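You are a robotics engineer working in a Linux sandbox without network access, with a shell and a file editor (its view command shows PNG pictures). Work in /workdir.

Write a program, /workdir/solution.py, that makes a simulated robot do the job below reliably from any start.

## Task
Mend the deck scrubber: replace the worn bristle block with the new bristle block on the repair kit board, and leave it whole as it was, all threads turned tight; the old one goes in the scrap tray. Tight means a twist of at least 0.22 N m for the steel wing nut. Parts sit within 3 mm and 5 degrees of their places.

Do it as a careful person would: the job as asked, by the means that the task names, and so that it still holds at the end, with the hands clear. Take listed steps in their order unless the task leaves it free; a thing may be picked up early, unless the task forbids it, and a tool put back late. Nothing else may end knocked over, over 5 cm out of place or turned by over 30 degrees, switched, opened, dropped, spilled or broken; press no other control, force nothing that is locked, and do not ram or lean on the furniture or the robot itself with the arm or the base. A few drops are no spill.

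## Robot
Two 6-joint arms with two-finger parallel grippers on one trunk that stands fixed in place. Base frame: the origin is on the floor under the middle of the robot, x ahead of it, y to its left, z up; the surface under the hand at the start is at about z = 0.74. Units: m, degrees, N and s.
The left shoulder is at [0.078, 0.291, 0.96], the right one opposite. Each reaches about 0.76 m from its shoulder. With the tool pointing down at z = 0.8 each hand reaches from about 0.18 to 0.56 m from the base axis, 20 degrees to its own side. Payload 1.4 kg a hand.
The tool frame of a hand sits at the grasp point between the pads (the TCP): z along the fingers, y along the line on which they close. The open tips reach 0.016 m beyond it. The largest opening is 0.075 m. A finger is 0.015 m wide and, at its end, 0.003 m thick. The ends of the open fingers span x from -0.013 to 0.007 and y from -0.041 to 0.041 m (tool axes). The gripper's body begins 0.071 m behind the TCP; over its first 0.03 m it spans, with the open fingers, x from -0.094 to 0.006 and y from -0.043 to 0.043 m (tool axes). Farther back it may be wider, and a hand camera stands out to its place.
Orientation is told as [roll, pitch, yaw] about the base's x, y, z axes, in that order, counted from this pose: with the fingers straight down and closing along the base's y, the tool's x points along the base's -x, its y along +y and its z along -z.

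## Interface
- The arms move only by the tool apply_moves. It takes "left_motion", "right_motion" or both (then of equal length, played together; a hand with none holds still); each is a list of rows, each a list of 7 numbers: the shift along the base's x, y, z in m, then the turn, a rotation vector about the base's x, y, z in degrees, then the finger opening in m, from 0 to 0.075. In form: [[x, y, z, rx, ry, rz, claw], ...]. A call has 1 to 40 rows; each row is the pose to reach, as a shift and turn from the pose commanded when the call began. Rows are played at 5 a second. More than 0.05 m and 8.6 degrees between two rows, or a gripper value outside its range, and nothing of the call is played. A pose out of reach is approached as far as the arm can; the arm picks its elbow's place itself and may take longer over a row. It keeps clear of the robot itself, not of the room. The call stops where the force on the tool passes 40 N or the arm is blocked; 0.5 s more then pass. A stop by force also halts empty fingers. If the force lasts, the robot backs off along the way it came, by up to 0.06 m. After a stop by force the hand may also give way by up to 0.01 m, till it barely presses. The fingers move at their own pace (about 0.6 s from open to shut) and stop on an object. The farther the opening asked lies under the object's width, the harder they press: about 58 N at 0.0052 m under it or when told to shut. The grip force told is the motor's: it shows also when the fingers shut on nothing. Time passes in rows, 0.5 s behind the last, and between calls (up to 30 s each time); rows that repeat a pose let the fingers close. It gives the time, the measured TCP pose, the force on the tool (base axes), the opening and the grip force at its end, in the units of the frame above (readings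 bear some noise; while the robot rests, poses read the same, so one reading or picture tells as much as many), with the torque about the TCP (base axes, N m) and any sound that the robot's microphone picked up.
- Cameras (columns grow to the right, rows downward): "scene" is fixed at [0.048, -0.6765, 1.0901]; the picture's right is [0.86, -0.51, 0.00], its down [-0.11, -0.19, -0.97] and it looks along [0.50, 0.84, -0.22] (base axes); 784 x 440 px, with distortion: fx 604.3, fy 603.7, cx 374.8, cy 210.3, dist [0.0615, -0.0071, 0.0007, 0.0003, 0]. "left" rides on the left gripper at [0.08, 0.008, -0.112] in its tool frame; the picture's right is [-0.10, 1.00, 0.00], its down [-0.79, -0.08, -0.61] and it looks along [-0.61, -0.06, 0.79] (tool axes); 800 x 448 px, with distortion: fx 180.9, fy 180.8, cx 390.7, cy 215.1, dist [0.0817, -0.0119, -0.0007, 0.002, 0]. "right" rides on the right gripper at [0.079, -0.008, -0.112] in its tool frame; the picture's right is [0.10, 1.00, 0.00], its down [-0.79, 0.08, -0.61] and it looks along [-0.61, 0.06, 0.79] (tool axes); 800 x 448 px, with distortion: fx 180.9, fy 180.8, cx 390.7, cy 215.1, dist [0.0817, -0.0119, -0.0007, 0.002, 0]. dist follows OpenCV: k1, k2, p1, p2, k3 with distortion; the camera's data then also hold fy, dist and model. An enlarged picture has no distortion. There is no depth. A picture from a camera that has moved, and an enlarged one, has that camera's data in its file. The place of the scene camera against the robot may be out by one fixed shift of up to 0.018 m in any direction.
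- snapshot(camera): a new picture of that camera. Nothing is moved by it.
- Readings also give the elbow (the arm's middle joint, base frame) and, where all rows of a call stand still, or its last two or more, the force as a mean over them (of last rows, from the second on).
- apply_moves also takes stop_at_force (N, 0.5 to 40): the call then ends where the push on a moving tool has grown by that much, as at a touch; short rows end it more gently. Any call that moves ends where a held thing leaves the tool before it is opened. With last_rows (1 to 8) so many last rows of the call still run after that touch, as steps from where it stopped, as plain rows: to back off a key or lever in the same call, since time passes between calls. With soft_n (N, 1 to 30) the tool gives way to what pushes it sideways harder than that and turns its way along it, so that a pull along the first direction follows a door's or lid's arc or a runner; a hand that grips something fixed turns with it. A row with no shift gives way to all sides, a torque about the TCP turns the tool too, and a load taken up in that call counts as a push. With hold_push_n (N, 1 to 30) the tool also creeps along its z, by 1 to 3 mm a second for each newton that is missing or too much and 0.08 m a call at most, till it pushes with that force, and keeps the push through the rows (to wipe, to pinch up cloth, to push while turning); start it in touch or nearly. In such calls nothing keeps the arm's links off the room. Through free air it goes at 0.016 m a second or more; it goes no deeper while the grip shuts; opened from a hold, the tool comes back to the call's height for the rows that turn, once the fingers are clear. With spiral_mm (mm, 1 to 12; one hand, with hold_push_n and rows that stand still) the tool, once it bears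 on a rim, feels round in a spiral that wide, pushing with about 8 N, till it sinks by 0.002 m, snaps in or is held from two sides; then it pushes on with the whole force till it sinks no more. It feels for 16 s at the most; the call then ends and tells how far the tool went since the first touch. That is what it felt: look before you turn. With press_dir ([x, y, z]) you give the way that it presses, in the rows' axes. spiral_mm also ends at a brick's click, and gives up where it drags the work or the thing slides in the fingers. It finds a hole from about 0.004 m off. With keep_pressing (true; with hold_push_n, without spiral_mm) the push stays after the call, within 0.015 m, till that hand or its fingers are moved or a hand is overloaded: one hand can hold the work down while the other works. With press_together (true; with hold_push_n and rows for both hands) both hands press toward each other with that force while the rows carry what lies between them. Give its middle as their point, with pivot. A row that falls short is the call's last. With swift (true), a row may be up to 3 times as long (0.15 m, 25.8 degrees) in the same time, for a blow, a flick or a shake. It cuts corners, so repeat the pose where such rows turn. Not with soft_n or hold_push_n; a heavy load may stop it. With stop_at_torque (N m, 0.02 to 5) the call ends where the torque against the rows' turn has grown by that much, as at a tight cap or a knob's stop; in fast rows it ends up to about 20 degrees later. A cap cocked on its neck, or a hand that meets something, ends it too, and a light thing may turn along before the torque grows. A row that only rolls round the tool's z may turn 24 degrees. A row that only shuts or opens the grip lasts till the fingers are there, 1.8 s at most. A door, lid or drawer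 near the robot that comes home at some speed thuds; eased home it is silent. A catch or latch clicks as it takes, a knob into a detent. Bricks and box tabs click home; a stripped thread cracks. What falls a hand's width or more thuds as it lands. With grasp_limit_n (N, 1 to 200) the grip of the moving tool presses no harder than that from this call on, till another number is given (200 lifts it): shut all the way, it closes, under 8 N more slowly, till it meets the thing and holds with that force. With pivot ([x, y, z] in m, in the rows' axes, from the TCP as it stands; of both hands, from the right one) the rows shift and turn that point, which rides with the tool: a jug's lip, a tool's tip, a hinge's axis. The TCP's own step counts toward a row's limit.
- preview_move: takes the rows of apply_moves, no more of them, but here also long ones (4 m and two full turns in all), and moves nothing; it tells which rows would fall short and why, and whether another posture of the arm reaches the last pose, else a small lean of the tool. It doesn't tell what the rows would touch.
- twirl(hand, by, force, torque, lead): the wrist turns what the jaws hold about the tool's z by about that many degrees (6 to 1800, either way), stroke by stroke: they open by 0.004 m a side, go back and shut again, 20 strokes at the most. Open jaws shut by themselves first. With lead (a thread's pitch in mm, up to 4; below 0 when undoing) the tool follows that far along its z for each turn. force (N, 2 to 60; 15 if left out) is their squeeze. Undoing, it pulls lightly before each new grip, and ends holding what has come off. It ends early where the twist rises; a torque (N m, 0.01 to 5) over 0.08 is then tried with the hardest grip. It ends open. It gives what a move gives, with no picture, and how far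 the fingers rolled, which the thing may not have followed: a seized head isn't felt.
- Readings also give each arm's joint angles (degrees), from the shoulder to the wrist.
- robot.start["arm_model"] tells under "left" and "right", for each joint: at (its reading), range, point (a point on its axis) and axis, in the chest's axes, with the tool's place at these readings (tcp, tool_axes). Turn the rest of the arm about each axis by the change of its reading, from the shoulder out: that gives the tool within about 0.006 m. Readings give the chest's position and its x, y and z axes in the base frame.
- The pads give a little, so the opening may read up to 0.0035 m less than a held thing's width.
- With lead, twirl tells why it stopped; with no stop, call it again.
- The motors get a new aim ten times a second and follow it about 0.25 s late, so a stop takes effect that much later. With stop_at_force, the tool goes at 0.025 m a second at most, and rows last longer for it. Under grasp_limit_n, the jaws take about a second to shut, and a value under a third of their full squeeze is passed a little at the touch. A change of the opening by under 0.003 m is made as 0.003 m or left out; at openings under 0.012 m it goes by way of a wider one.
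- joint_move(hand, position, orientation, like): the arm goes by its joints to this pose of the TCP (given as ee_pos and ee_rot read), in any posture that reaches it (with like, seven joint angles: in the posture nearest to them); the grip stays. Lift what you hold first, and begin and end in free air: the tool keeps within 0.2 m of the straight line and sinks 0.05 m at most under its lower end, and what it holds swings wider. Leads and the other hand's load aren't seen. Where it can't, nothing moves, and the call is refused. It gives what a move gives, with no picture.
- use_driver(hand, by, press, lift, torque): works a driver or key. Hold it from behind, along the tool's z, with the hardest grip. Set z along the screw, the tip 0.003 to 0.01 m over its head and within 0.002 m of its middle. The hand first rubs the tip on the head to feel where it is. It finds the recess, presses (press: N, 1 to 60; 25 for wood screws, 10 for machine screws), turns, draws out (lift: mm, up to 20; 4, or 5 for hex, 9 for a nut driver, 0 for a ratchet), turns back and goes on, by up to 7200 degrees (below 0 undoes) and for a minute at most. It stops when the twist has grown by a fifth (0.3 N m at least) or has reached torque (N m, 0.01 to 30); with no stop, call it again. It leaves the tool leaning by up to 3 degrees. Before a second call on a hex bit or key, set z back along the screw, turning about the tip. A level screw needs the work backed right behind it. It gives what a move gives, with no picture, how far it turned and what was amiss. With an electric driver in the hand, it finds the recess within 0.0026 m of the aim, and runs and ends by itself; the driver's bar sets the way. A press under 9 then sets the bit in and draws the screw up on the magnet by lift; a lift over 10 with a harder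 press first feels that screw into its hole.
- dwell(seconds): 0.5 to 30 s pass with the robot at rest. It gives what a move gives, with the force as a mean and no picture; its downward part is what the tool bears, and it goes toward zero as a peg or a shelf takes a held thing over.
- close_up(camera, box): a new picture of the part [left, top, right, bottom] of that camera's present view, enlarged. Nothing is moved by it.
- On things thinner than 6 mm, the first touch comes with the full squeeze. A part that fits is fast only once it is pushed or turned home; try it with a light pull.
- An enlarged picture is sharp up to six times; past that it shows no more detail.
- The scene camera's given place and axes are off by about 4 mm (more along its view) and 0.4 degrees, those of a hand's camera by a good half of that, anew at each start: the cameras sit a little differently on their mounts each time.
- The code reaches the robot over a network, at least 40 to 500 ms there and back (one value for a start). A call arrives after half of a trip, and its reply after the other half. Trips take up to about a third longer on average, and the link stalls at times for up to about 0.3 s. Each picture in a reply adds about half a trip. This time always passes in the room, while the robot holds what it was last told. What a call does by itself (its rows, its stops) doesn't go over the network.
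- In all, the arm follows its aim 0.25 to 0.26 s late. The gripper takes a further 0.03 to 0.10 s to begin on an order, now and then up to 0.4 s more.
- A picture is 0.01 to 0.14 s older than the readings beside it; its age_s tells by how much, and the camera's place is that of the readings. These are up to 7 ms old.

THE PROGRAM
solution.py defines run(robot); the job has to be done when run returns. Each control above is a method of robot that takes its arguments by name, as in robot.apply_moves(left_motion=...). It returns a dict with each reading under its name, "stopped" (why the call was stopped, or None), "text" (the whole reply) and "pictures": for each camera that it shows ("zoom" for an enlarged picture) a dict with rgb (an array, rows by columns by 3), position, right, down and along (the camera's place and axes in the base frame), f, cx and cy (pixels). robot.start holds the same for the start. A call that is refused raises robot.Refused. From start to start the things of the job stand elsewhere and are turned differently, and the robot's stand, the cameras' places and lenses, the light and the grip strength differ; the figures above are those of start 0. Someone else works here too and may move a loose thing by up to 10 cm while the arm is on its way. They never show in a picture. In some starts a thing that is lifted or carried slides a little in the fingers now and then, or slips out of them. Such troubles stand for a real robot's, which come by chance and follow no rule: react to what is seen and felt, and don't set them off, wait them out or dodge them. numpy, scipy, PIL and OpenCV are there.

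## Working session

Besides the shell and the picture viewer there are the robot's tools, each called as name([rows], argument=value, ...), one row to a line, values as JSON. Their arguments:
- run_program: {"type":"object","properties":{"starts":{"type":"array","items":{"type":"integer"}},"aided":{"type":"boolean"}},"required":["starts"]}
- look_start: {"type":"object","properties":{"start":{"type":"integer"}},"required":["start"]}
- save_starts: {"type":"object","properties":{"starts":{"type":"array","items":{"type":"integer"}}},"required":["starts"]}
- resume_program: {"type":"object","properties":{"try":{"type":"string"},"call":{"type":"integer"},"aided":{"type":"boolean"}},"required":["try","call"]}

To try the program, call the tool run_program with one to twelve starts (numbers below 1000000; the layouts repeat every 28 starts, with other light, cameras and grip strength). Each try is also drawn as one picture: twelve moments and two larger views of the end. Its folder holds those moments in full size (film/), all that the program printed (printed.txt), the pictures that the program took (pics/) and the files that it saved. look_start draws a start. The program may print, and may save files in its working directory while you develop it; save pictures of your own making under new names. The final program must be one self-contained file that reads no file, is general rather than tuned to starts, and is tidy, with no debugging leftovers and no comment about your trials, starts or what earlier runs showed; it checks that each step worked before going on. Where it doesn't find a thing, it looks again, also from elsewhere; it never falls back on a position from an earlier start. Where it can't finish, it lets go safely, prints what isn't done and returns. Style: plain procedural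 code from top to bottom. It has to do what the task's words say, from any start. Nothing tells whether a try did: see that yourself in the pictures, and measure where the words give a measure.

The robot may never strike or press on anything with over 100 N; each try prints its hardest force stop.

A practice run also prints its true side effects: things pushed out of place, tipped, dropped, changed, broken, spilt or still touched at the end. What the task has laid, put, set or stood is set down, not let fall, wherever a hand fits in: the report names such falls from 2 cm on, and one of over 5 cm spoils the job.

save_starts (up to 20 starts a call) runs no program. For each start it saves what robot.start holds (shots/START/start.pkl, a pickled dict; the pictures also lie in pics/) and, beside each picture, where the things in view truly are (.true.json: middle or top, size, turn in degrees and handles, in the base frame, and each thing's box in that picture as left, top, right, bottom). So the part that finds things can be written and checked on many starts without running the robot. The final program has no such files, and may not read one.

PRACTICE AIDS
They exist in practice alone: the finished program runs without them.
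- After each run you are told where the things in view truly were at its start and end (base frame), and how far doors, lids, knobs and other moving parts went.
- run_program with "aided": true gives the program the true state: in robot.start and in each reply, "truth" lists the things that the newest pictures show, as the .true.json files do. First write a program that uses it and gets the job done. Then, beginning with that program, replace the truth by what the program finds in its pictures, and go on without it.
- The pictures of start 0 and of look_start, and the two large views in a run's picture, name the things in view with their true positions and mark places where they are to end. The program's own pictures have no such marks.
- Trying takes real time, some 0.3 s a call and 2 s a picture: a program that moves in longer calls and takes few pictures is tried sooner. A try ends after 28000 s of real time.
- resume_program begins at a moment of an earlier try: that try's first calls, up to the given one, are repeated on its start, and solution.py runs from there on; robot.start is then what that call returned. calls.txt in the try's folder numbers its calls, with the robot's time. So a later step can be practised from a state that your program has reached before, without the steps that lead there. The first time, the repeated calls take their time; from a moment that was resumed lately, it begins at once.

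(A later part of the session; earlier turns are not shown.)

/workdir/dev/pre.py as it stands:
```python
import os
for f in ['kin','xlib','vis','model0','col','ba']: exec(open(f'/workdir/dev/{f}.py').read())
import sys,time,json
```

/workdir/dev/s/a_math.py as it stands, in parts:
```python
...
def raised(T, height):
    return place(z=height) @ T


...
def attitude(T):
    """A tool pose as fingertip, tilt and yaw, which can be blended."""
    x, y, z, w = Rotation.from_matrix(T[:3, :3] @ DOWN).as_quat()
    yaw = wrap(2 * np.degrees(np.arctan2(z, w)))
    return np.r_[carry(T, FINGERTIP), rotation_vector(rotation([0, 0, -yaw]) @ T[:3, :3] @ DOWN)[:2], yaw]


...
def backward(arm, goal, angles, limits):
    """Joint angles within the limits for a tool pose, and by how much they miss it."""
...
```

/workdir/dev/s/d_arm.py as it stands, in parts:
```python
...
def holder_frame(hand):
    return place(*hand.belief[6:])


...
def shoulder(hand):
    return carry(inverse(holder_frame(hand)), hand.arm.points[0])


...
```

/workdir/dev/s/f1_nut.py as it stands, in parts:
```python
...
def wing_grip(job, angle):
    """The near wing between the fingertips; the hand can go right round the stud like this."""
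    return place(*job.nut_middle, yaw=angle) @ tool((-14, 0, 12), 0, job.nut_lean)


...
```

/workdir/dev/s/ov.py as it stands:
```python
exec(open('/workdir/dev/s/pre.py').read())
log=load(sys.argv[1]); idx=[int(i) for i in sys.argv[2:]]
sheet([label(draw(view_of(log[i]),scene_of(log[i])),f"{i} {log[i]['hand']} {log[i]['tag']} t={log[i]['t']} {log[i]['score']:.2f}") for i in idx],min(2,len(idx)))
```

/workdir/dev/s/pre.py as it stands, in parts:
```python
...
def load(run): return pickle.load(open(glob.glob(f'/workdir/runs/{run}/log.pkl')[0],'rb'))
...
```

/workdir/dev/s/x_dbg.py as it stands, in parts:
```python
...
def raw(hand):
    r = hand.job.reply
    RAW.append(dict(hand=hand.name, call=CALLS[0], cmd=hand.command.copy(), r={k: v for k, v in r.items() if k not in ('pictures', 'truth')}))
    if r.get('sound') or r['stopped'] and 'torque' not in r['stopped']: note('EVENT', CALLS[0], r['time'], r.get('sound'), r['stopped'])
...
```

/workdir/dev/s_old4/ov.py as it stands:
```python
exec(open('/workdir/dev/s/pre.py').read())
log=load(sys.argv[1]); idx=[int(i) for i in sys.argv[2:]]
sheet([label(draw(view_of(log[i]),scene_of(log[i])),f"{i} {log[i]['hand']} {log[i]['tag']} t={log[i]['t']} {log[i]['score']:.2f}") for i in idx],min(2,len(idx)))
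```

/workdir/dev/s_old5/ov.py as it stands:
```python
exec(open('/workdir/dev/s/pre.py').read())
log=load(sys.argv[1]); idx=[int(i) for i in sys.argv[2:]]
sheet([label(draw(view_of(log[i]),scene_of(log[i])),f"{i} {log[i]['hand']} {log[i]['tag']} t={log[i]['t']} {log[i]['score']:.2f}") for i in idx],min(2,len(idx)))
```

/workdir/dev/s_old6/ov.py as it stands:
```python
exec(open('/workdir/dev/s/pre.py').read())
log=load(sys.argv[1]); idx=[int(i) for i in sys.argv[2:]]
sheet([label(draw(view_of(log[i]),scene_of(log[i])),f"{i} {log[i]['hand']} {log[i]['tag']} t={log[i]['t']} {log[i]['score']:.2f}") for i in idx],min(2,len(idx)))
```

View /tmp/m.png

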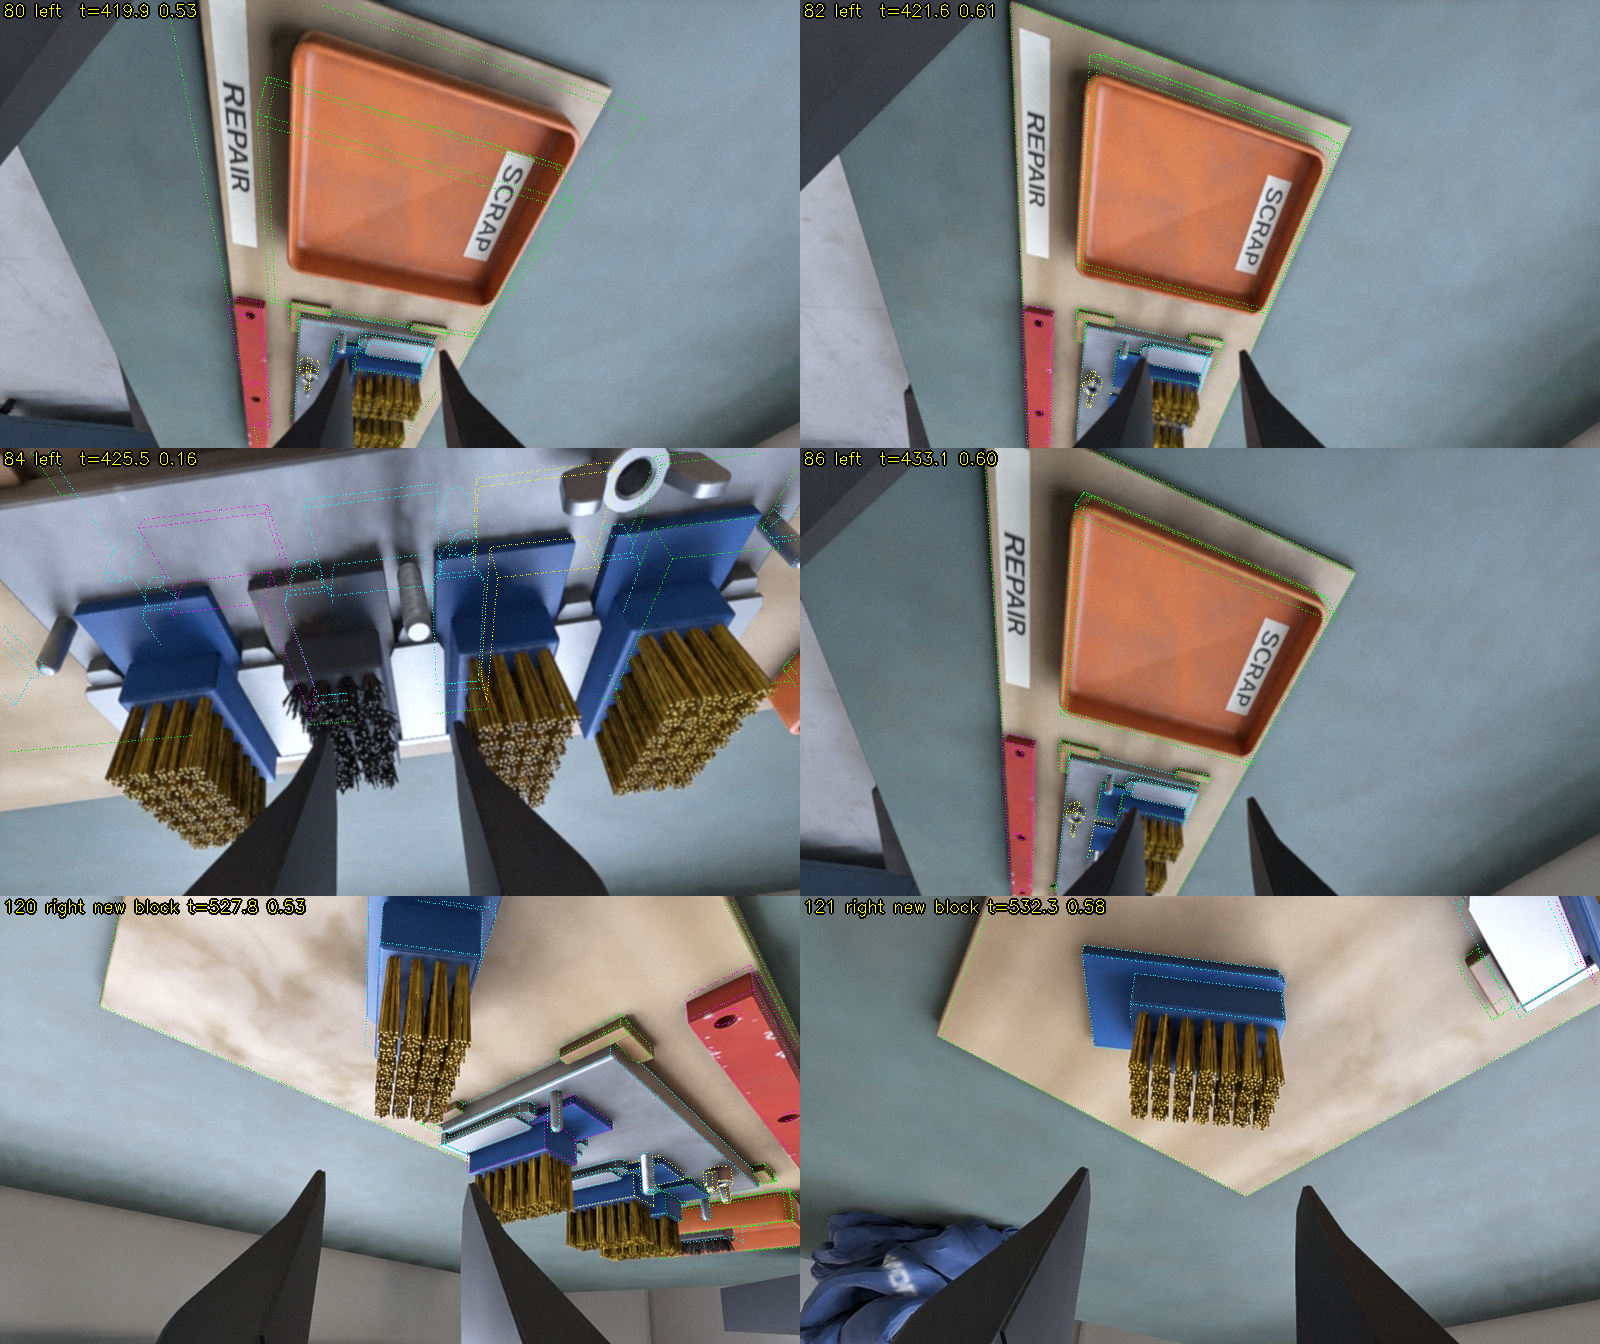

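```bash
cd /workdir/dev/s; sed -n '/===== put_nut/,$p' /workdir/runs/038_start21/notes.txt | cut -c1-230 | head -70; cat rw.py; grep -h "^look" /workdir/runs/038_*/notes.txt | awk '{print int($NF/50)*50}' | sort -n | uniq -c
```

```text
===== put_nut_back 674.5
look left [-1.22 -1.99 -0.43  0.42 -0.73  0.09] [0.57 0.59 0.59] 585
      #182 c508 t677
see wing nut [-24.73  59.83  11.78  -0.     0.01   0.02] 0.64
      #183 c508 t677
look left [-0.07  0.58  0.27 -0.43 -0.53  0.02] [0.56 0.59 0.58] 606
      #184 c510 t679
see wing nut [-24.79  59.55  11.77   0.    -0.    -0.31] 0.6
      #185 c510 t679
   descend [ 0.32  0.08 -0.11]
look left [ 0.33  0.44 -1.11  0.48  0.13  0.2 ] [0.59 0.6  0.59] 630
      #186 c515 t686
see wing nut [-25.5   59.78  41.39  -0.96  -0.17  -0.07] 0.64
      #187 c516 t686
   held wing nut [ 0.14 -0.79  0.48 -1.19 -0.23  0.05] all [ 0.14 -0.79  0.48 -1.19 -0.23  0.05] w 3.0 at [-25.5   59.78  41.39] 0.64
look left [ 0.65  1.18  0.83 -0.05 -0.07  0.22] [0.64 0.64 0.64] 615
      #188 c518 t687
see wing nut [-23.13  60.22  47.95  -0.3    0.07   0.04] 0.67
      #189 c519 t687
   held wing nut [-0.    0.08  0.2  -0.13  0.07  0.22] all [ 0.13 -0.7   0.67 -1.32 -0.16  0.28] w 3.0 at [-23.13  60.22  47.95] 0.67
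see wing nut [-22.28  38.35  46.94  -0.23  -0.23  -0.56] 0.7
      #190 c521 t689
   held wing nut [ 0.02 -0.11 -0.19 -0.01 -0.21 -0.09] all [ 0.15 -0.82  0.48 -1.33 -0.37  0.19] w 3.0 at [-22.28  38.35  46.94] 0.7
see wing nut [-24.97  -6.31  39.68  -0.11   1.01  -0.46] 0.36
      #191 c524 t691
see wing nut [-25.22  -8.85  32.23 -18.33   2.37   0.6 ] 0.48
      #192 c524 t691
see wing nut [-25.66 -11.32  31.49 -26.28   3.71   0.99] 0.58
      #193 c524 t691
   held wing nut [ -1.04 -11.28 -13.45 -26.52   3.72   1.23] all [ -0.76 -12.41 -12.7  -27.85   3.33   1.28] w 2.6 at [-25.66 -11.32  31.49] 0.58
MET t 693.6 tip [ 10.98 -34.02  58.96] yaw -86.52 lag [0. 0. 0.] F [-15.87  11.04   0.  ] w 3.0 57.5  
TROUBLE the wing nut has met something on its way 695.0
CHECKPOINT trouble526 call 526 t 695.0
look left [-1.03  1.07 -3.35 -0.91 -0.39  0.09] [0.65 0.65 0.64] 910
      #194 c528 t697
see wing nut [-66.4   44.45  54.92   3.47   7.26  -4.95] 0.22
      #195 c529 t697
see wing nut [-65.85  45.93  57.57   7.77   7.46  -5.49] 0.23
      #196 c529 t697
see wing nut [-64.01  46.06  64.95   9.39   4.69  -5.78] 0.19
      #197 c529 t697
lowered [-0.3, 0.0, 1.9, 1.2, 0.7, 0.7, 1.3, 0.8, 0.7, 1.2, 2.2, 2.2, 1.3] t 708.5 tip [-67.8   26.77  33.9 ] yaw -101.11 lag [ 17.09 -21.04  -5.07] F [-0.41 -0.8   1.3 ] w 2.6 57.3  
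BLOCKED [ 16.16 -22.42  -0.24  -6.24  -5.01   2.74] dth: 0.0406 right_finger_force: 0.1 right_joint angles: [-6.8, -6.8, 0.0, 110.3, 70.2, 88.0, -6.6] right_elbow: [0.0492, -0.2992, 1.222] left joints allow a turn about the tool's
BLOCKED [ 10.47 -18.71   2.64  -5.    -3.51   2.6 ] width: 0.0406 right_finger_force: 0.0 right_joint angles: [-6.8, -6.8, 0.0, 110.3, 70.2, 88.0, -6.6] right_elbow: [0.0492, -0.2992, 1.222] left joints allow a turn about the tool
TROUBLE the left hand does not get where it has to go 713.9
CHECKPOINT trouble547 call 547 t 713.9
BLOCKED [ 14.94 -20.09  -0.78  -5.78  -4.68   2.55] dth: 0.0406 right_finger_force: 0.1 right_joint angles: [-6.8, -6.8, 0.0, 110.3, 70.2, 88.0, -6.6] right_elbow: [0.0492, -0.2992, 1.222] left joints allow a turn about the tool's
BLOCKED [ 15.53 -19.4    2.2   -5.2   -3.84   2.6 ] width: 0.0406 right_finger_force: 0.1 right_joint angles: [-6.8, -6.8, 0.0, 110.3, 70.2, 88.0, -6.6] right_elbow: [0.0492, -0.2992, 1.222] left joints allow a turn about the tool
TROUBLE the left hand does not get where it has to go 717.4
CHECKPOINT trouble551 call 551 t 717.4
BLOCKED [ 17.16 -21.13   2.68  -5.02  -4.11   2.63] width: 0.0406 right_finger_force: 0.1 right_joint angles: [-6.8, -6.8, 0.0, 110.3, 70.2, 88.0, -6.6] right_elbow: [0.0492, -0.2992, 1.222] left joints allow a turn about the tool
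BLOCKED [ 15.74 -20.46   2.91  -5.11  -4.16   2.57] width: 0.0406 right_finger_force: 0.1 right_joint angles: [-6.8, -6.8, 0.0, 110.3, 70.2, 88.0, -6.6] right_elbow: [0.0492, -0.2992, 1.222] left joints allow a turn about the tool
TROUBLE the left hand does not get where it has to go 720.6
CHECKPOINT trouble555 call 555 t 720.6
BLOCKED [ 16.73 -22.05  -3.73  -6.41  -5.42   2.82] dth: 0.0406 right_finger_force: 0.0 right_joint angles: [-6.8, -6.8, 0.0, 110.3, 70.2, 88.0, -6.6] right_elbow: [0.0492, -0.2992, 1.222] left joints allow a turn about the tool's
BLOCKED [ 13.82 -20.83  -2.93  -6.18  -5.11   2.54] idth: 0.0406 right_finger_force: 0.0 right_joint angles: [-6.8, -6.8, 0.0, 110.3, 70.2, 88.0, -6.6] right_elbow: [0.0492, -0.2992, 1.222] left joints allow a turn about the tool'
TROUBLE the left hand does not get where it has to go 724.5
CHECKPOINT trouble559 call 559 t 724.5
BLOCKED [ 114.7  -140.44   51.16  -54.1   -76.77   89.04] dth: 0.0406 right_finger_force: 0.0 right_joint angles: [-6.8, -6.8, 0.0, 110.3, 70.2, 88.0, -6.6] right_elbow: [0.0492, -0.2992, 1.222] left joints allow a turn about the 
TROUBLE the left hand does not get where it has to go 727.5
CHECKPOINT trouble562 call 562 t 727.5
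BLOCKED [ 122.5  -145.73   49.1   -58.46  -79.87   89.85] dth: 0.0406 right_finger_force: 0.0 right_joint angles: [-6.8, -6.8, 0.0, 110.3, 70.2, 88.0, -6.6] right_elbow: [0.0492, -0.2992, 1.222] left joints allow a turn about the 
TROUBLE the left hand does not get where it has to go 729.1
CHECKPOINT trouble564 call 564 t 729.1
GIVEN UP the left hand does not get where it has to go
BLOCKED [ 46.33  74.75 127.97 -28.54 -97.62 111.75] dth: 0.0406 right_finger_force: 0.2 right_joint angles: [-6.8, -6.8, 0.0, 110.3, 70.2, 88.0, -6.6] right_elbow: [0.0492, -0.2992, 1.222] left joints allow a turn about the tool's
exec(open('/workdir/dev/s/pre.py').read())
R=pickle.load(open(f'/workdir/runs/{sys.argv[1]}/raw.pkl','rb')); a,b=int(sys.argv[2]),int(sys.argv[3])
for e in R:
    if a<=e['call']<=b:
        r=e['r']; n=e['hand']; p=np.array(r[n+'_ee_pos'])*1000
        extra=[l for l in r['text'].split('\n') if not l.startswith(('left_','right_','time','chest'))]
        print(e['call'],r['time'],n,'pos',p,'rot',r[n+'_ee_rot'],'lag',e['cmd'][:3,3]-p,'F',r[n+'_ft_force'],'w',r[n+'_gripper_width'],r[n+'_finger_force'],'q' if len(sys.argv)>4 else '',r[n+'_joint angles'] if len(sys.argv)>4 else '',' '.join(extra)[:200])
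      2 100
     18 150
      3 200
     34 250
     60 300
     67 350
    131 400
     97 450
    120 500
    217 550
     91 600
     66 650
     27 700
     23 750
     34 800
     28 850
     13 900
     19 950
      8 1000
      7 1050
      1 1100
```

```bash
cd /workdir/dev/s; python3 rw.py 038_start21 519 549 q | cut -c1-260; python3 ov.py 038_start21 190 193 194 197
```

```text
520 689.1 left pos [450.7  69.  825.7] rot [1.9, -11.7, -90.3] lag [ 0.71  1.27 -0.91] F [-5.8, 3.6, -0.6] w 0.003 56.8 q [32.0, 44.2, 0.0, 77.7, 50.2, 81.1, -57.5] left joints allow a turn about the tool's z of: [60.0, -180.0]
522 690.3 left pos [448.8  49.4 824.9] rot [1.6, -11.5, -90.0] lag [ 1.21  1.04 -0.59] F [-3.1, 3.4, 0.6] w 0.0033 55.2 q [34.2, 46.7, 0.0, 73.5, 52.0, 81.5, -55.0] left joints allow a turn about the tool's z of: [60.0, -180.0]
523 691.3 left pos [447.6  29.7 823.6] rot [1.5, -11.4, -89.9] lag [1.19 0.63 0.37] F [-7.4, 4.7, 0.1] w 0.0026 57.8 q [36.2, 49.4, 0.0, 68.9, 53.7, 81.7, -53.0] left joints allow a turn about the tool's z of: [60.0, -180.0]
525 693.6 left pos [478.8   5.5 823.9] rot [9.1, 4.0, -85.5] lag [-9.91 19.28  4.52] F [-15.9, 11.0, 0.0] w 0.003 57.5 q [41.5, 75.5, 0.0, 20.9, 80.1, 99.3, -44.6] left hand out of reach, approached as far as the arm can: row 5 (row 5: joint 4 at its end (1 is
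526 695.0 left pos [427.7  54.  825.4] rot [-3.1, -5.2, -94.3] lag [ 19.58 -24.1   -1.71] F [5.6, -4.6, -1.9] w 0.0026 56.7 q [36.3, 49.4, 0.0, 68.8, 61.7, 84.0, -58.1] left joints allow a turn about the tool's z of: [60.0, -180.0]
527 697.2 left pos [402.8  60.6 831.2] rot [-0.7, 20.0, -98.9] lag [ 14.98 -19.72  -3.06] F [0.9, -0.6, 0.3] w 0.0026 56.9 q [45.6, 57.3, 0.0, 59.8, 75.8, 105.5, -51.5] left joints allow a turn about the tool's z of: [60.0, -170.0]
530 699.2 left pos [403.   60.8 830.6] rot [-1.3, 20.6, -99.2] lag [ 15.7  -20.64  -2.48] F [-4.3, 5.4, -0.3] w 0.0026 57.0 q [45.6, 58.3, 0.0, 58.3, 77.0, 105.6, -51.5] left joints allow a turn about the tool's z of: [60.0, -170.0]
531 700.0 left pos [402.   61.3 828.7] rot [-1.6, 20.7, -99.3] lag [ 16.72 -21.17  -3.59] F [1.7, -1.1, 0.0] w 0.0026 56.3 q [45.7, 58.4, 0.0, 58.6, 76.9, 105.6, -51.5] left joints allow a turn about the tool's z of: [60.0, -170.0]
532 700.8 left pos [402.   60.9 826.3] rot [-1.6, 20.8, -99.4] lag [ 16.75 -20.79  -4.2 ] F [1.5, -2.6, 1.9] w 0.0026 56.8 q [45.7, 58.7, 0.0, 58.6, 76.6, 105.6, -51.4] left joints allow a turn about the tool's z of: [60.0, -170.0]
533 701.5 left pos [401.8  60.5 823.6] rot [-1.6, 20.8, -99.4] lag [ 16.97 -20.41  -4.5 ] F [1.2, 0.5, 1.2] w 0.0026 56.8 q [45.8, 58.9, 0.0, 58.9, 76.1, 105.6, -51.4] left joints allow a turn about the tool's z of: [60.0, -170.0]
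534 702.3 left pos [401.7  60.4 820.6] rot [-1.6, 20.8, -99.3] lag [ 17.09 -20.33  -4.51] F [0.5, 0.3, 0.7] w 0.0026 56.7 q [45.8, 59.1, 0.0, 59.1, 75.7, 105.6, -51.4] left joints allow a turn about the tool's z of: [60.0, -170.0]
535 703.1 left pos [401.9  61.4 817.2] rot [-1.6, 20.8, -99.3] lag [ 16.91 -21.35  -4.12] F [-3.6, 4.9, 0.7] w 0.0026 57.1 q [45.7, 59.4, 0.0, 59.5, 75.1, 105.6, -51.4] left joints allow a turn about the tool's z of: [60.0, -170.0]
536 703.9 left pos [402.8  60.8 814.1] rot [-1.4, 20.7, -99.2] lag [ 16.03 -20.78  -4.03] F [-0.5, 1.5, 1.3] w 0.0026 57.1 q [45.6, 59.7, 0.0, 59.6, 74.6, 105.6, -51.4] left joints allow a turn about the tool's z of: [60.0, -170.0]
537 704.6 left pos [402.2  61.3 810.9] rot [-1.6, 20.8, -99.3] lag [ 16.65 -21.3   -3.83] F [-4.5, 5.6, 0.8] w 0.0026 56.8 q [45.7, 60.0, 0.0, 59.8, 74.3, 105.6, -51.4] left joints allow a turn about the tool's z of: [60.0, -170.0]
538 705.4 left pos [402.2  61.3 808.3] rot [-1.6, 20.8, -99.3] lag [ 16.67 -21.32  -4.24] F [-4.6, 5.4, 0.7] w 0.0026 56.8 q [45.7, 60.2, 0.0, 60.0, 73.8, 105.6, -51.4] left joints allow a turn about the tool's z of: [60.0, -170.0]
539 706.2 left pos [401.9  60.7 805.5] rot [-1.6, 20.8, -99.3] lag [ 16.99 -20.74  -4.45] F [-3.3, 3.7, 1.2] w 0.0026 56.8 q [45.7, 60.5, 0.0, 60.0, 73.5, 105.6, -51.4] left joints allow a turn about the tool's z of: [60.0, -170.0]
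540 707.0 left pos [402.2  60.3 803. ] rot [-1.5, 20.7, -99.3] lag [ 16.71 -20.36  -4.96] F [0.1, 1.4, 2.2] w 0.0026 57.3 q [45.8, 60.7, 0.0, 60.2, 73.0, 105.6, -51.3] left joints allow a turn about the tool's z of: [60.0, -170.0]
541 707.7 left pos [401.9  60.5 799.9] rot [-1.5, 20.7, -99.3] lag [ 17.03 -20.58  -4.87] F [-0.5, 0.2, 2.2] w 0.0026 56.9 q [45.7, 60.8, 0.0, 60.6, 72.4, 105.6, -51.3] left joints allow a turn about the tool's z of: [60.0, -170.0]
542 708.5 left pos [401.7  60.8 797.1] rot [-1.5, 20.8, -99.3] lag [ 17.25 -20.9   -5.07] F [-0.4, -0.8, 1.3] w 0.0026 57.3 q [45.7, 61.1, 0.0, 60.9, 71.9, 105.6, -51.3] left joints allow a turn about the tool's z of: [60.0, -170.0]
543 710.0 left pos [402.2  61.1 796.9] rot [-1.3, 21.0, -99.3] lag [ 16.75 -21.2   -4.87] F [0.9, 0.0, 0.5] w 0.0125 0.1 q [45.8, 61.1, 0.0, 61.0, 71.8, 105.9, -51.3] left joints allow a turn about the tool's z of: [60.0, -170.0]
544 710.9 left pos [385.   84.3 854.4] rot [-8.0, 26.1, -104.7] lag [ 16.78 -22.77   0.92] F [-0.5, 1.6, -2.0] w 0.0125 0.0 q [46.0, 56.3, 0.0, 60.0, 84.9, 107.5, -53.5] left joints allow a turn about the tool's z of: [60.0, -20.0]
545 711.9 left pos [386.7  82.3 801.4] rot [-7.7, 26.0, -104.5] lag [ 15.5 -21.2  -4.5] F [1.1, -0.1, 2.5] w 0.0125 0.1 q [46.0, 61.2, 0.0, 63.1, 76.8, 107.5, -53.5] left joints allow a turn about the tool's z of: [60.0, -180.0]
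546 712.9 left pos [375.4 101.7 850. ] rot [-13.1, 29.8, -109.6] lag [ 10.95 -19.05   3.43] F [4.3, -5.5, -2.1] w 0.0125 0.2 q [46.0, 56.2, 0.0, 64.1, 86.0, 109.4, -55.5] left joints allow a turn about the tool's z of: [60.0, 0.0]
547 713.9 left pos [371.4 105.4 805.3] rot [-15.0, 30.5, -110.7] lag [ 15.3  -23.11  -3.9 ] F [-1.5, 1.5, 1.0] w 0.0125 0.0 q [46.1, 60.7, 0.0, 66.9, 80.4, 109.4, -55.6] left joints allow a turn about the tool's z of: [60.0, -180.0]
548 715.0 left pos [355.6 126.1 829.2] rot [-22.8, 33.9, -117.4] lag [ 15.66 -20.55   0.12] F [4.9, -4.7, -1.7] w 0.0125 0.1 q [46.4, 58.2, 0.0, 70.6, 86.1, 111.0, -57.2] left joints allow a turn about the tool's z of: [60.0, -20.0]
549 715.8 left pos [353.7 126.8 809.9] rot [-23.4, 34.1, -117.8] lag [ 17.7 -21.4  -4.6] F [-1.5, 1.0, 1.0] w 0.0125 0.0 q [46.5, 60.5, 0.0, 71.2, 83.8, 111.0, -57.2] left joints allow a turn about the tool's z of: [60.0, -60.0]
```

View /tmp/m.png

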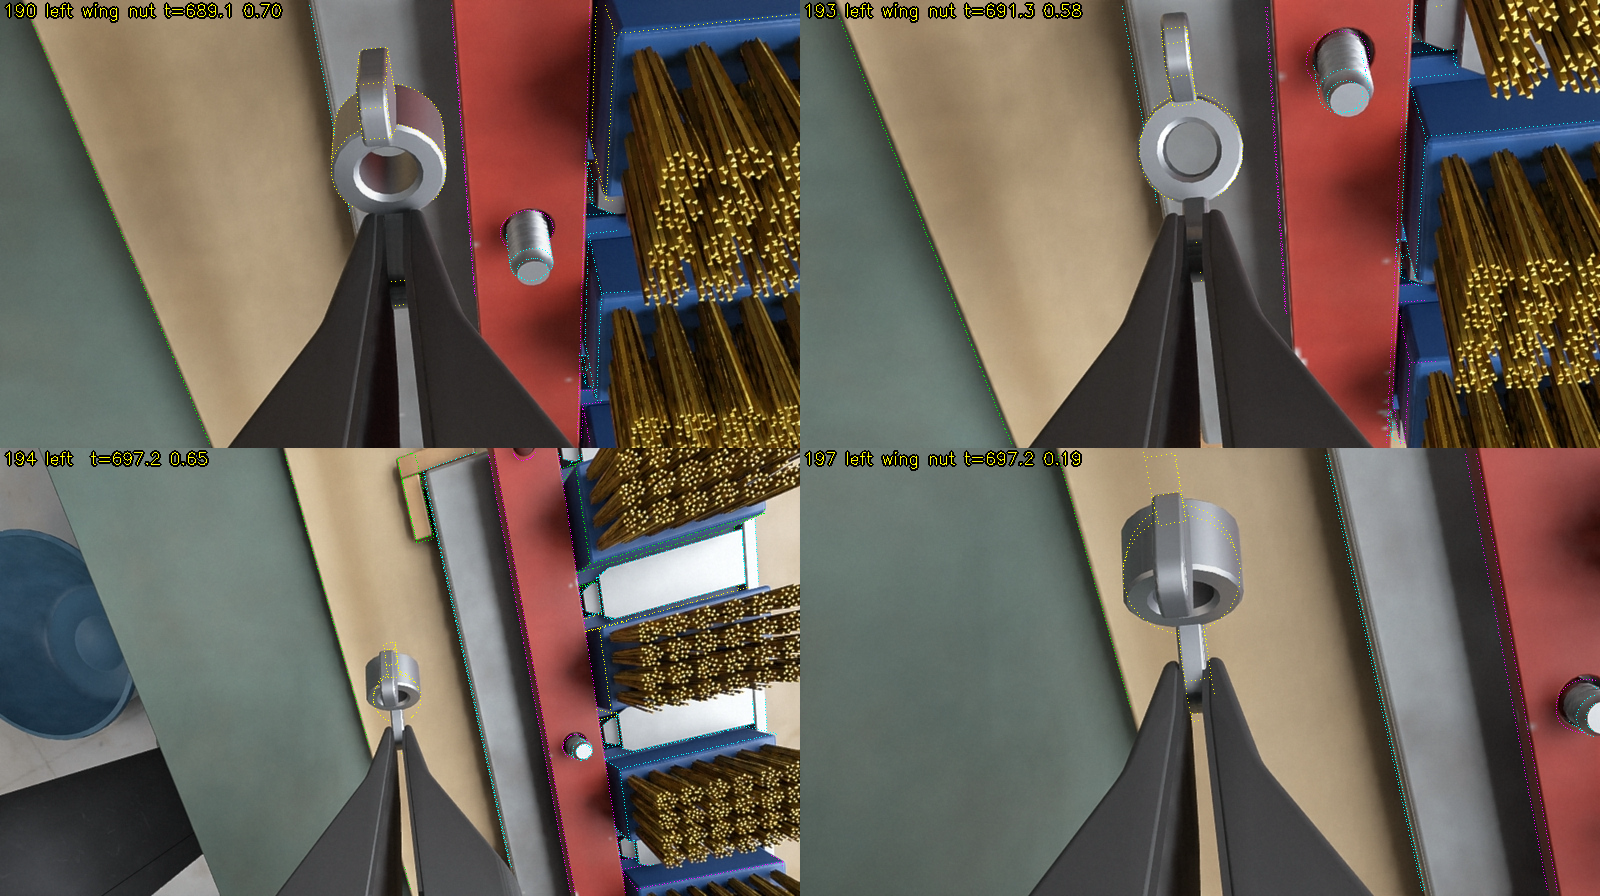

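```bash
cd /workdir/dev/s; python3 - <<'EOF'
import pickle,numpy as np
np.set_printoptions(precision=1,suppress=True,linewidth=200)
for run in ('038_start21','038_start37'):
    R=pickle.load(open(f'/workdir/runs/{run}/raw.pkl','rb'))
    n=0
    for i,e in enumerate(R):
        if 'out of reach' in e['r']['text'] and n<2:
            n+=1
            print(run,e['call'],e['r']['stopped'],[l for l in e['r']['text'].split('\n') if 'reach' in l or 'command' in l], [k for k in e['r']])
EOF
sed -n '/===== put_nut/,$p' /workdir/runs/038_start37/notes.txt | grep -v "^      #"| cut -c1-200 | sed -n '20,60p'; grep -n "nut hand" /workdir/runs/038_start{37,39,3,17,24}/notes.txt; grep -n "out of reach" /workdir/runs/038_start37/calls.txt | head -3 | cut -c1-300
```

```text
038_start21 525 None ['left hand out of reach, approached as far as the arm can: row 5 (row 5: joint 4 at its end (1 is at the shoulder); short by 0.005 m and 5.0 degrees)'] ['stopped', 'text', 'time', 'left_ee_pos', 'left_ee_rot', 'left_ft_force', 'left_moment', 'left_gripper_width', 'left_finger_force', 'left_joint angles', 'left_elbow', 'left hand out of reach, approached as far as the arm can', 'right_ee_pos', 'right_ee_rot', 'right_ft_force', 'right_moment', 'right_gripper_width', 'right_finger_force', 'right_joint angles', 'right_elbow', "left joints allow a turn about the tool's z of", 'chest position', 'chest axes']
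038_start21 560 None ["left hand out of reach, approached as far as the arm can: row 2 (row 2: the arm would meet the robot's body; short by 0.02 m and 3.0 degrees)"] ['stopped', 'text', 'time', 'left_ee_pos', 'left_ee_rot', 'left_ft_force', 'left_moment', 'left_gripper_width', 'left_finger_force', 'left_joint angles', 'left_elbow', 'left hand out of reach, approached as far as the arm can', 'right_ee_pos', 'right_ee_rot', 'right_ft_force', 'right_moment', 'right_gripper_width', 'right_finger_force', 'right_joint angles', 'right_elbow', "left joints allow a turn about the tool's z of", 'chest position', 'chest axes']
038_start37 562 None ['right hand out of reach, approached as far as the arm can: row 14 (row 14: joint 4 at its end (1 is at the shoulder); short by 0.002 m and 4.0 degrees)'] ['stopped', 'text', 'time', 'left_ee_pos', 'left_ee_rot', 'left_ft_force', 'left_moment', 'left_gripper_width', 'left_finger_force', 'left_joint angles', 'left_elbow', 'right_ee_pos', 'right_ee_rot', 'right_ft_force', 'right_moment', 'right_gripper_width', 'right_finger_force', 'right_joint angles', 'right_elbow', 'right hand out of reach, approached as far as the arm can', "right joints allow a turn about the tool's z of", 'chest position', 'chest axes']
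038_start37 564 None ['right hand out of reach, approached as far as the arm can: row 12 (row 12: joint 4 at its end (1 is at the shoulder); short by 0.003 m and 7.0 degrees)'] ['stopped', 'text', 'time', 'left_ee_pos', 'left_ee_rot', 'left_ft_force', 'left_moment', 'left_gripper_width', 'left_finger_force', 'left_joint angles', 'left_elbow', 'right_ee_pos', 'right_ee_rot', 'right_ft_force', 'right_moment', 'right_gripper_width', 'right_finger_force', 'right_joint angles', 'right_elbow', 'right hand out of reach, approached as far as the arm can', "right joints allow a turn about the tool's z of", 'chest position', 'chest axes']
look right [ 0.23  0.03  0.3   0.49  0.21 -0.03] [0.63 0.63 0.62] 467
see wing nut [ 0.09 -0.05 43.65  0.06 -0.04 -0.18] 0.58
   held wing nut [-0.   -0.03 -0.04 -0.06 -0.08 -0.07] all [-0.03  0.69 -0.64 -0.89  0.27 -0.35] w 2.8 at [ 0.09 -0.05 43.65] 0.58
look right [ 0.21 -0.41  0.05  0.54  0.17 -0.08] [0.65 0.65 0.65] 480
see wing nut [-0.63  0.34 37.58  0.75  0.27 -0.  ] 0.62
   held wing nut [-0.06  0.3   0.26  0.54  0.15  0.15] all [-0.08  0.99 -0.38 -0.35  0.41 -0.21] w 2.8 at [-0.63  0.34 37.58] 0.62
CHECKPOINT nut_on call 560 t 974.7
BLOCKED [ 7.31 -0.19  3.93 -0.51  0.64 70.4 ] ch, approached as far as the arm can: row 14 (row 14: joint 4 at its end (1 is at the shoulder); short by 0.002 m and 4.0 degrees) right joints allow a tu
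TROUBLE the right hand does not get where it has to go 983.8
CHECKPOINT trouble563 call 563 t 983.8
BLOCKED [ 2.99 -2.84  2.78 -1.62  1.42 88.03] ach, approached as far as the arm can: row 12 (row 12: joint 4 at its end (1 is at the shoulder); short by 0.003 m and 7.0 degrees) right joints allow a t
TROUBLE the right hand does not get where it has to go 990.5
CHECKPOINT trouble565 call 565 t 990.5
BLOCKED [ 8.91 -4.53  5.98 -0.68 -0.16 80.68] h, approached as far as the arm can: row 13 (row 13: joint 4 at its end (1 is at the shoulder); short by 0.003 m and 7.0 degrees) right joints allow a tur
TROUBLE the right hand does not get where it has to go 997.6
CHECKPOINT trouble567 call 567 t 997.6
BLOCKED [  0.06  -5.37   3.25  -1.86   1.76 109.32]  reach, approached as far as the arm can: row 9 (row 9: joint 4 at its end (1 is at the shoulder); short by 0.003 m and 7.0 degrees) right joints al
TROUBLE the right hand does not get where it has to go 1003.1
CHECKPOINT trouble569 call 569 t 1003.1
BLOCKED [ 6.12 -6.03  6.97 -0.96  0.41 94.16] h, approached as far as the arm can: row 11 (row 11: joint 4 at its end (1 is at the shoulder); short by 0.003 m and 7.0 degrees) right joints allow a tur
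TROUBLE the right hand does not get where it has to go 1009.4
CHECKPOINT trouble571 call 571 t 1009.4
BLOCKED [  4.11  -7.1    6.8   -1.41   0.42 104.37] ach, approached as far as the arm can: row 9 (row 9: joint 4 at its end (1 is at the shoulder); short by 0.002 m and 4.0 degrees) right joints allow
TROUBLE the right hand does not get where it has to go 1015.1
CHECKPOINT trouble573 call 573 t 1015.1
BLOCKED [  9.21 -11.51  10.44   0.2   -1.14 114.89] f reach, approached as far as the arm can: row 8 (row 8: joint 4 at its end (1 is at the shoulder); short by 0.002 m and 7.0 degrees) right joints a
TROUBLE the right hand does not get where it has to go 1021.4
CHECKPOINT trouble576 call 576 t 1021.4
GIVEN UP the right hand does not get where it has to go
/workdir/runs/038_start37/notes.txt:10:nut hand right 7
/workdir/runs/038_start39/notes.txt:10:nut hand right 7
/workdir/runs/038_start3/notes.txt:10:nut hand right 7
/workdir/runs/038_start17/notes.txt:10:nut hand right 7
/workdir/runs/038_start24/notes.txt:10:nut hand right 7
```

```bash
cd /workdir/dev/s; python3 rw.py 038_start37 548 556 q | cut -c1-330; tail -30 /workdir/runs/038_start37/calls.txt | cut -c1-200 | head -8
```

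```text
548 959.6 right pos [452.5   7.6 822. ] rot [-3.6, -8.5, -42.0] lag [ 1.43 -0.06  2.29] F [7.3, 4.2, -1.6] w 0.0028 51.6 q [36.2, 66.8, 0.0, 36.4, 78.6, 99.1, 78.6] right joints allow a turn about the tool's z of: [30.0, -10.0]
551 962.8 right pos [454.4  10.5 825.2] rot [-3.0, -8.7, -42.0] lag [-0.2  -1.72 -1.13] F [-4.3, -3.4, -0.3] w 0.0028 52.6 q [36.3, 67.1, 0.0, 35.0, 79.1, 99.1, 78.7] right joints allow a turn about the tool's z of: [30.0, -10.0]
552 964.0 right pos [452.8   8.7 822.6] rot [-3.4, -8.7, -41.9] lag [ 1.   -0.48  0.76] F [2.5, 2.6, 0.2] w 0.0028 51.6 q [36.4, 66.8, 0.0, 36.2, 78.6, 99.2, 78.6] right joints allow a turn about the tool's z of: [30.0, -10.0]
553 965.2 right pos [453.4   8.9 823.3] rot [-3.4, -9.2, -41.8] lag [ 0.63 -0.53  0.39] F [-2.3, -1.7, -0.3] w 0.0028 52.5 q [36.5, 66.9, 0.0, 35.8, 78.8, 99.7, 78.7] right joints allow a turn about the tool's z of: [30.0, -10.0]
556 969.5 right pos [452.6   8.6 816.9] rot [-3.5, -9.3, -41.7] lag [ 1.36 -0.4  -3.47] F [-0.4, -1.2, 0.8] w 0.0028 52.0 q [36.5, 66.6, 0.0, 37.8, 77.1, 99.8, 78.7] right joints allow a turn about the tool's z of: [30.0, -20.0]
548 959.6 s apply_moves
549 960.1 s close_up
550 961.2 s close_up
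551 962.8 s apply_moves
552 964.0 s apply_moves
553 965.2 s apply_moves
554 965.7 s close_up
555 966.7 s close_up
```

```bash
cd /workdir/dev/s; cat > t17.py <<'EOF'
exec(open('/workdir/dev/s/pre.py').read())
def joints(hand, goal):
    T=holder_frame(hand)@goal
    seed=np.r_[hand.arm.rest[:5], np.clip(hand.side*attitude(T)[5]+30,-100,100)]
    q,m=backward(hand.arm,T,seed,hand.arm.limits+[-20,20]); return q-hand.belief[:6],m
for run in ('038_start37','038_start39','038_start3','038_start21','038_start19'):
    job,_=pickle.load(open(f'/workdir/runs/{run}/cp_take_nut_off.pkl','rb'))
    h=job.nut_hand; print(run,h.name,h.belief, h.arm.limits[2], shoulder(h))
    job.nut_middle=np.array([0,0,35.5])
    for job.nut_lean in (7,13):
      for z in (0,24,50):
        print('  lean',job.nut_lean,z,[round(joints(h,raised(wing_grip(job,a),z))[0][2]) for a in (-98,-70,-45,-20,0,20,45,70,83)])
    R=pickle.load(open(f'/workdir/runs/{run}/raw.pkl','rb'))
    for n in ('left','right'):
        q=np.array([e['r'][n+'_joint angles'][3] for e in R if e['hand']==n]); print('  ',n,np.sort(q)[:8], (q<30).sum())
EOF
python3 t17.py
```

```text
038_start37 right [  0.     0.85  -0.49  -2.75  -0.58   2.19 453.52  24.42 744.94  45.19] [  2. 175.] [-507.55   50.4   174.36]
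  lean 7 0 [44, 45, 45, 45, 46, 45, 45, 45, 44]
  lean 7 24 [40, 40, 41, 41, 41, 41, 41, 40, 40]
  lean 7 50 [32, 33, 33, 34, 34, 34, 33, 32, 32]
  lean 13 0 [43, 53, 59, 62, 63, 61, 57, 49, 44]
  lean 13 24 [37, 49, 56, 59, 60, 58, 53, 45, 39]
  lean 13 50 [28, 44, 52, 55, 56, 54, 49, 39, 31]
   left [41.8 42.1 47.2 56.3 56.7 56.9 57.1 57.4] 0
   right [16.2 16.5 17.2 17.3 17.4 18.  18.1 19.8] 10
038_start39 right [  0.    -0.6    0.84   1.17   1.1    1.59 436.1    9.43 749.79  44.4 ] [  2. 175.] [-485.34   42.19  169.21]
  lean 7 0 [58, 58, 59, 59, 59, 59, 58, 58, 58]
  lean 7 24 [54, 55, 55, 55, 55, 55, 55, 55, 55]
  lean 7 50 [50, 50, 51, 51, 51, 51, 50, 50, 50]
  lean 13 0 [56, 64, 69, 72, 72, 71, 67, 61, 58]
  lean 13 24 [53, 61, 66, 69, 69, 68, 64, 58, 55]
  lean 13 50 [48, 57, 62, 65, 66, 64, 60, 54, 50]
   left [35.  36.9 37.4 40.1 40.4 40.5 44.2 44.6] 0
   right [32.7 35.5 35.9 36.8 37.1 37.1 37.1 37.6] 0
038_start3 right [  0.     0.65   0.32   1.74   1.64   4.37 435.01   9.11 745.19  44.15] [  2. 175.] [-484.24   39.28  173.91]
  lean 7 0 [60, 60, 60, 60, 60, 60, 60, 60, 60]
  lean 7 24 [56, 57, 57, 57, 57, 57, 57, 57, 57]
  lean 7 50 [52, 52, 53, 53, 53, 53, 53, 52, 52]
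  lean 13 0 [58, 66, 70, 73, 74, 72, 69, 63, 60]
  lean 13 24 [55, 63, 68, 71, 71, 70, 66, 60, 57]
  lean 13 50 [50, 59, 64, 67, 68, 66, 62, 56, 52]
   left [41.2 41.7 44.7 45.  45.4 46.6 46.6 46.7] 0
   right [35.4 35.4 38.9 39.4 40.1 40.1 40.4 40.5] 0
038_start21 left [  0.    -0.19   1.46   3.81  -0.88  -0.46 449.45  51.28 747.04   0.45] [  2. 175.] [-387.39  251.75  171.96]
  lean 7 0 [70, 71, 71, 71, 71, 71, 70, 70, 70]
  lean 7 24 [68, 68, 68, 68, 68, 68, 68, 67, 67]
  lean 7 50 [64, 64, 65, 65, 64, 64, 64, 64, 63]
  lean 13 0 [75, 80, 82, 82, 80, 77, 72, 67, 64]
  lean 13 24 [73, 77, 79, 79, 78, 75, 70, 64, 61]
  lean 13 50 [69, 74, 76, 76, 74, 71, 66, 60, 57]
   left [20.9 39.7 40.  40.  55.2 57.3 57.5 58. ] 1
   right [16.2 30.6 30.6 36.  42.3 49.8 51.1 52.8] 1
038_start19 left [  0.    -0.33   1.54   0.07  -2.58  -0.11 462.79  45.41 744.57  -0.46] [  2. 175.] [-404.74  251.32  174.53]
  lean 7 0 [64, 64, 64, 64, 64, 64, 64, 63, 63]
  lean 7 24 [61, 61, 61, 61, 61, 61, 61, 60, 60]
  lean 7 50 [57, 57, 58, 58, 57, 57, 57, 56, 56]
  lean 13 0 [69, 74, 76, 76, 75, 72, 66, 60, 56]
  lean 13 24 [66, 71, 74, 74, 72, 69, 64, 57, 53]
  lean 13 50 [62, 68, 70, 70, 69, 65, 60, 52, 49]
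   left [42.2 44.2 45.2 47.4 48.9 49.  50.2 50.3] 0
   right [42.3 47.7 47.9 51.8 52.6 53.3 55.9 56.7] 0
```

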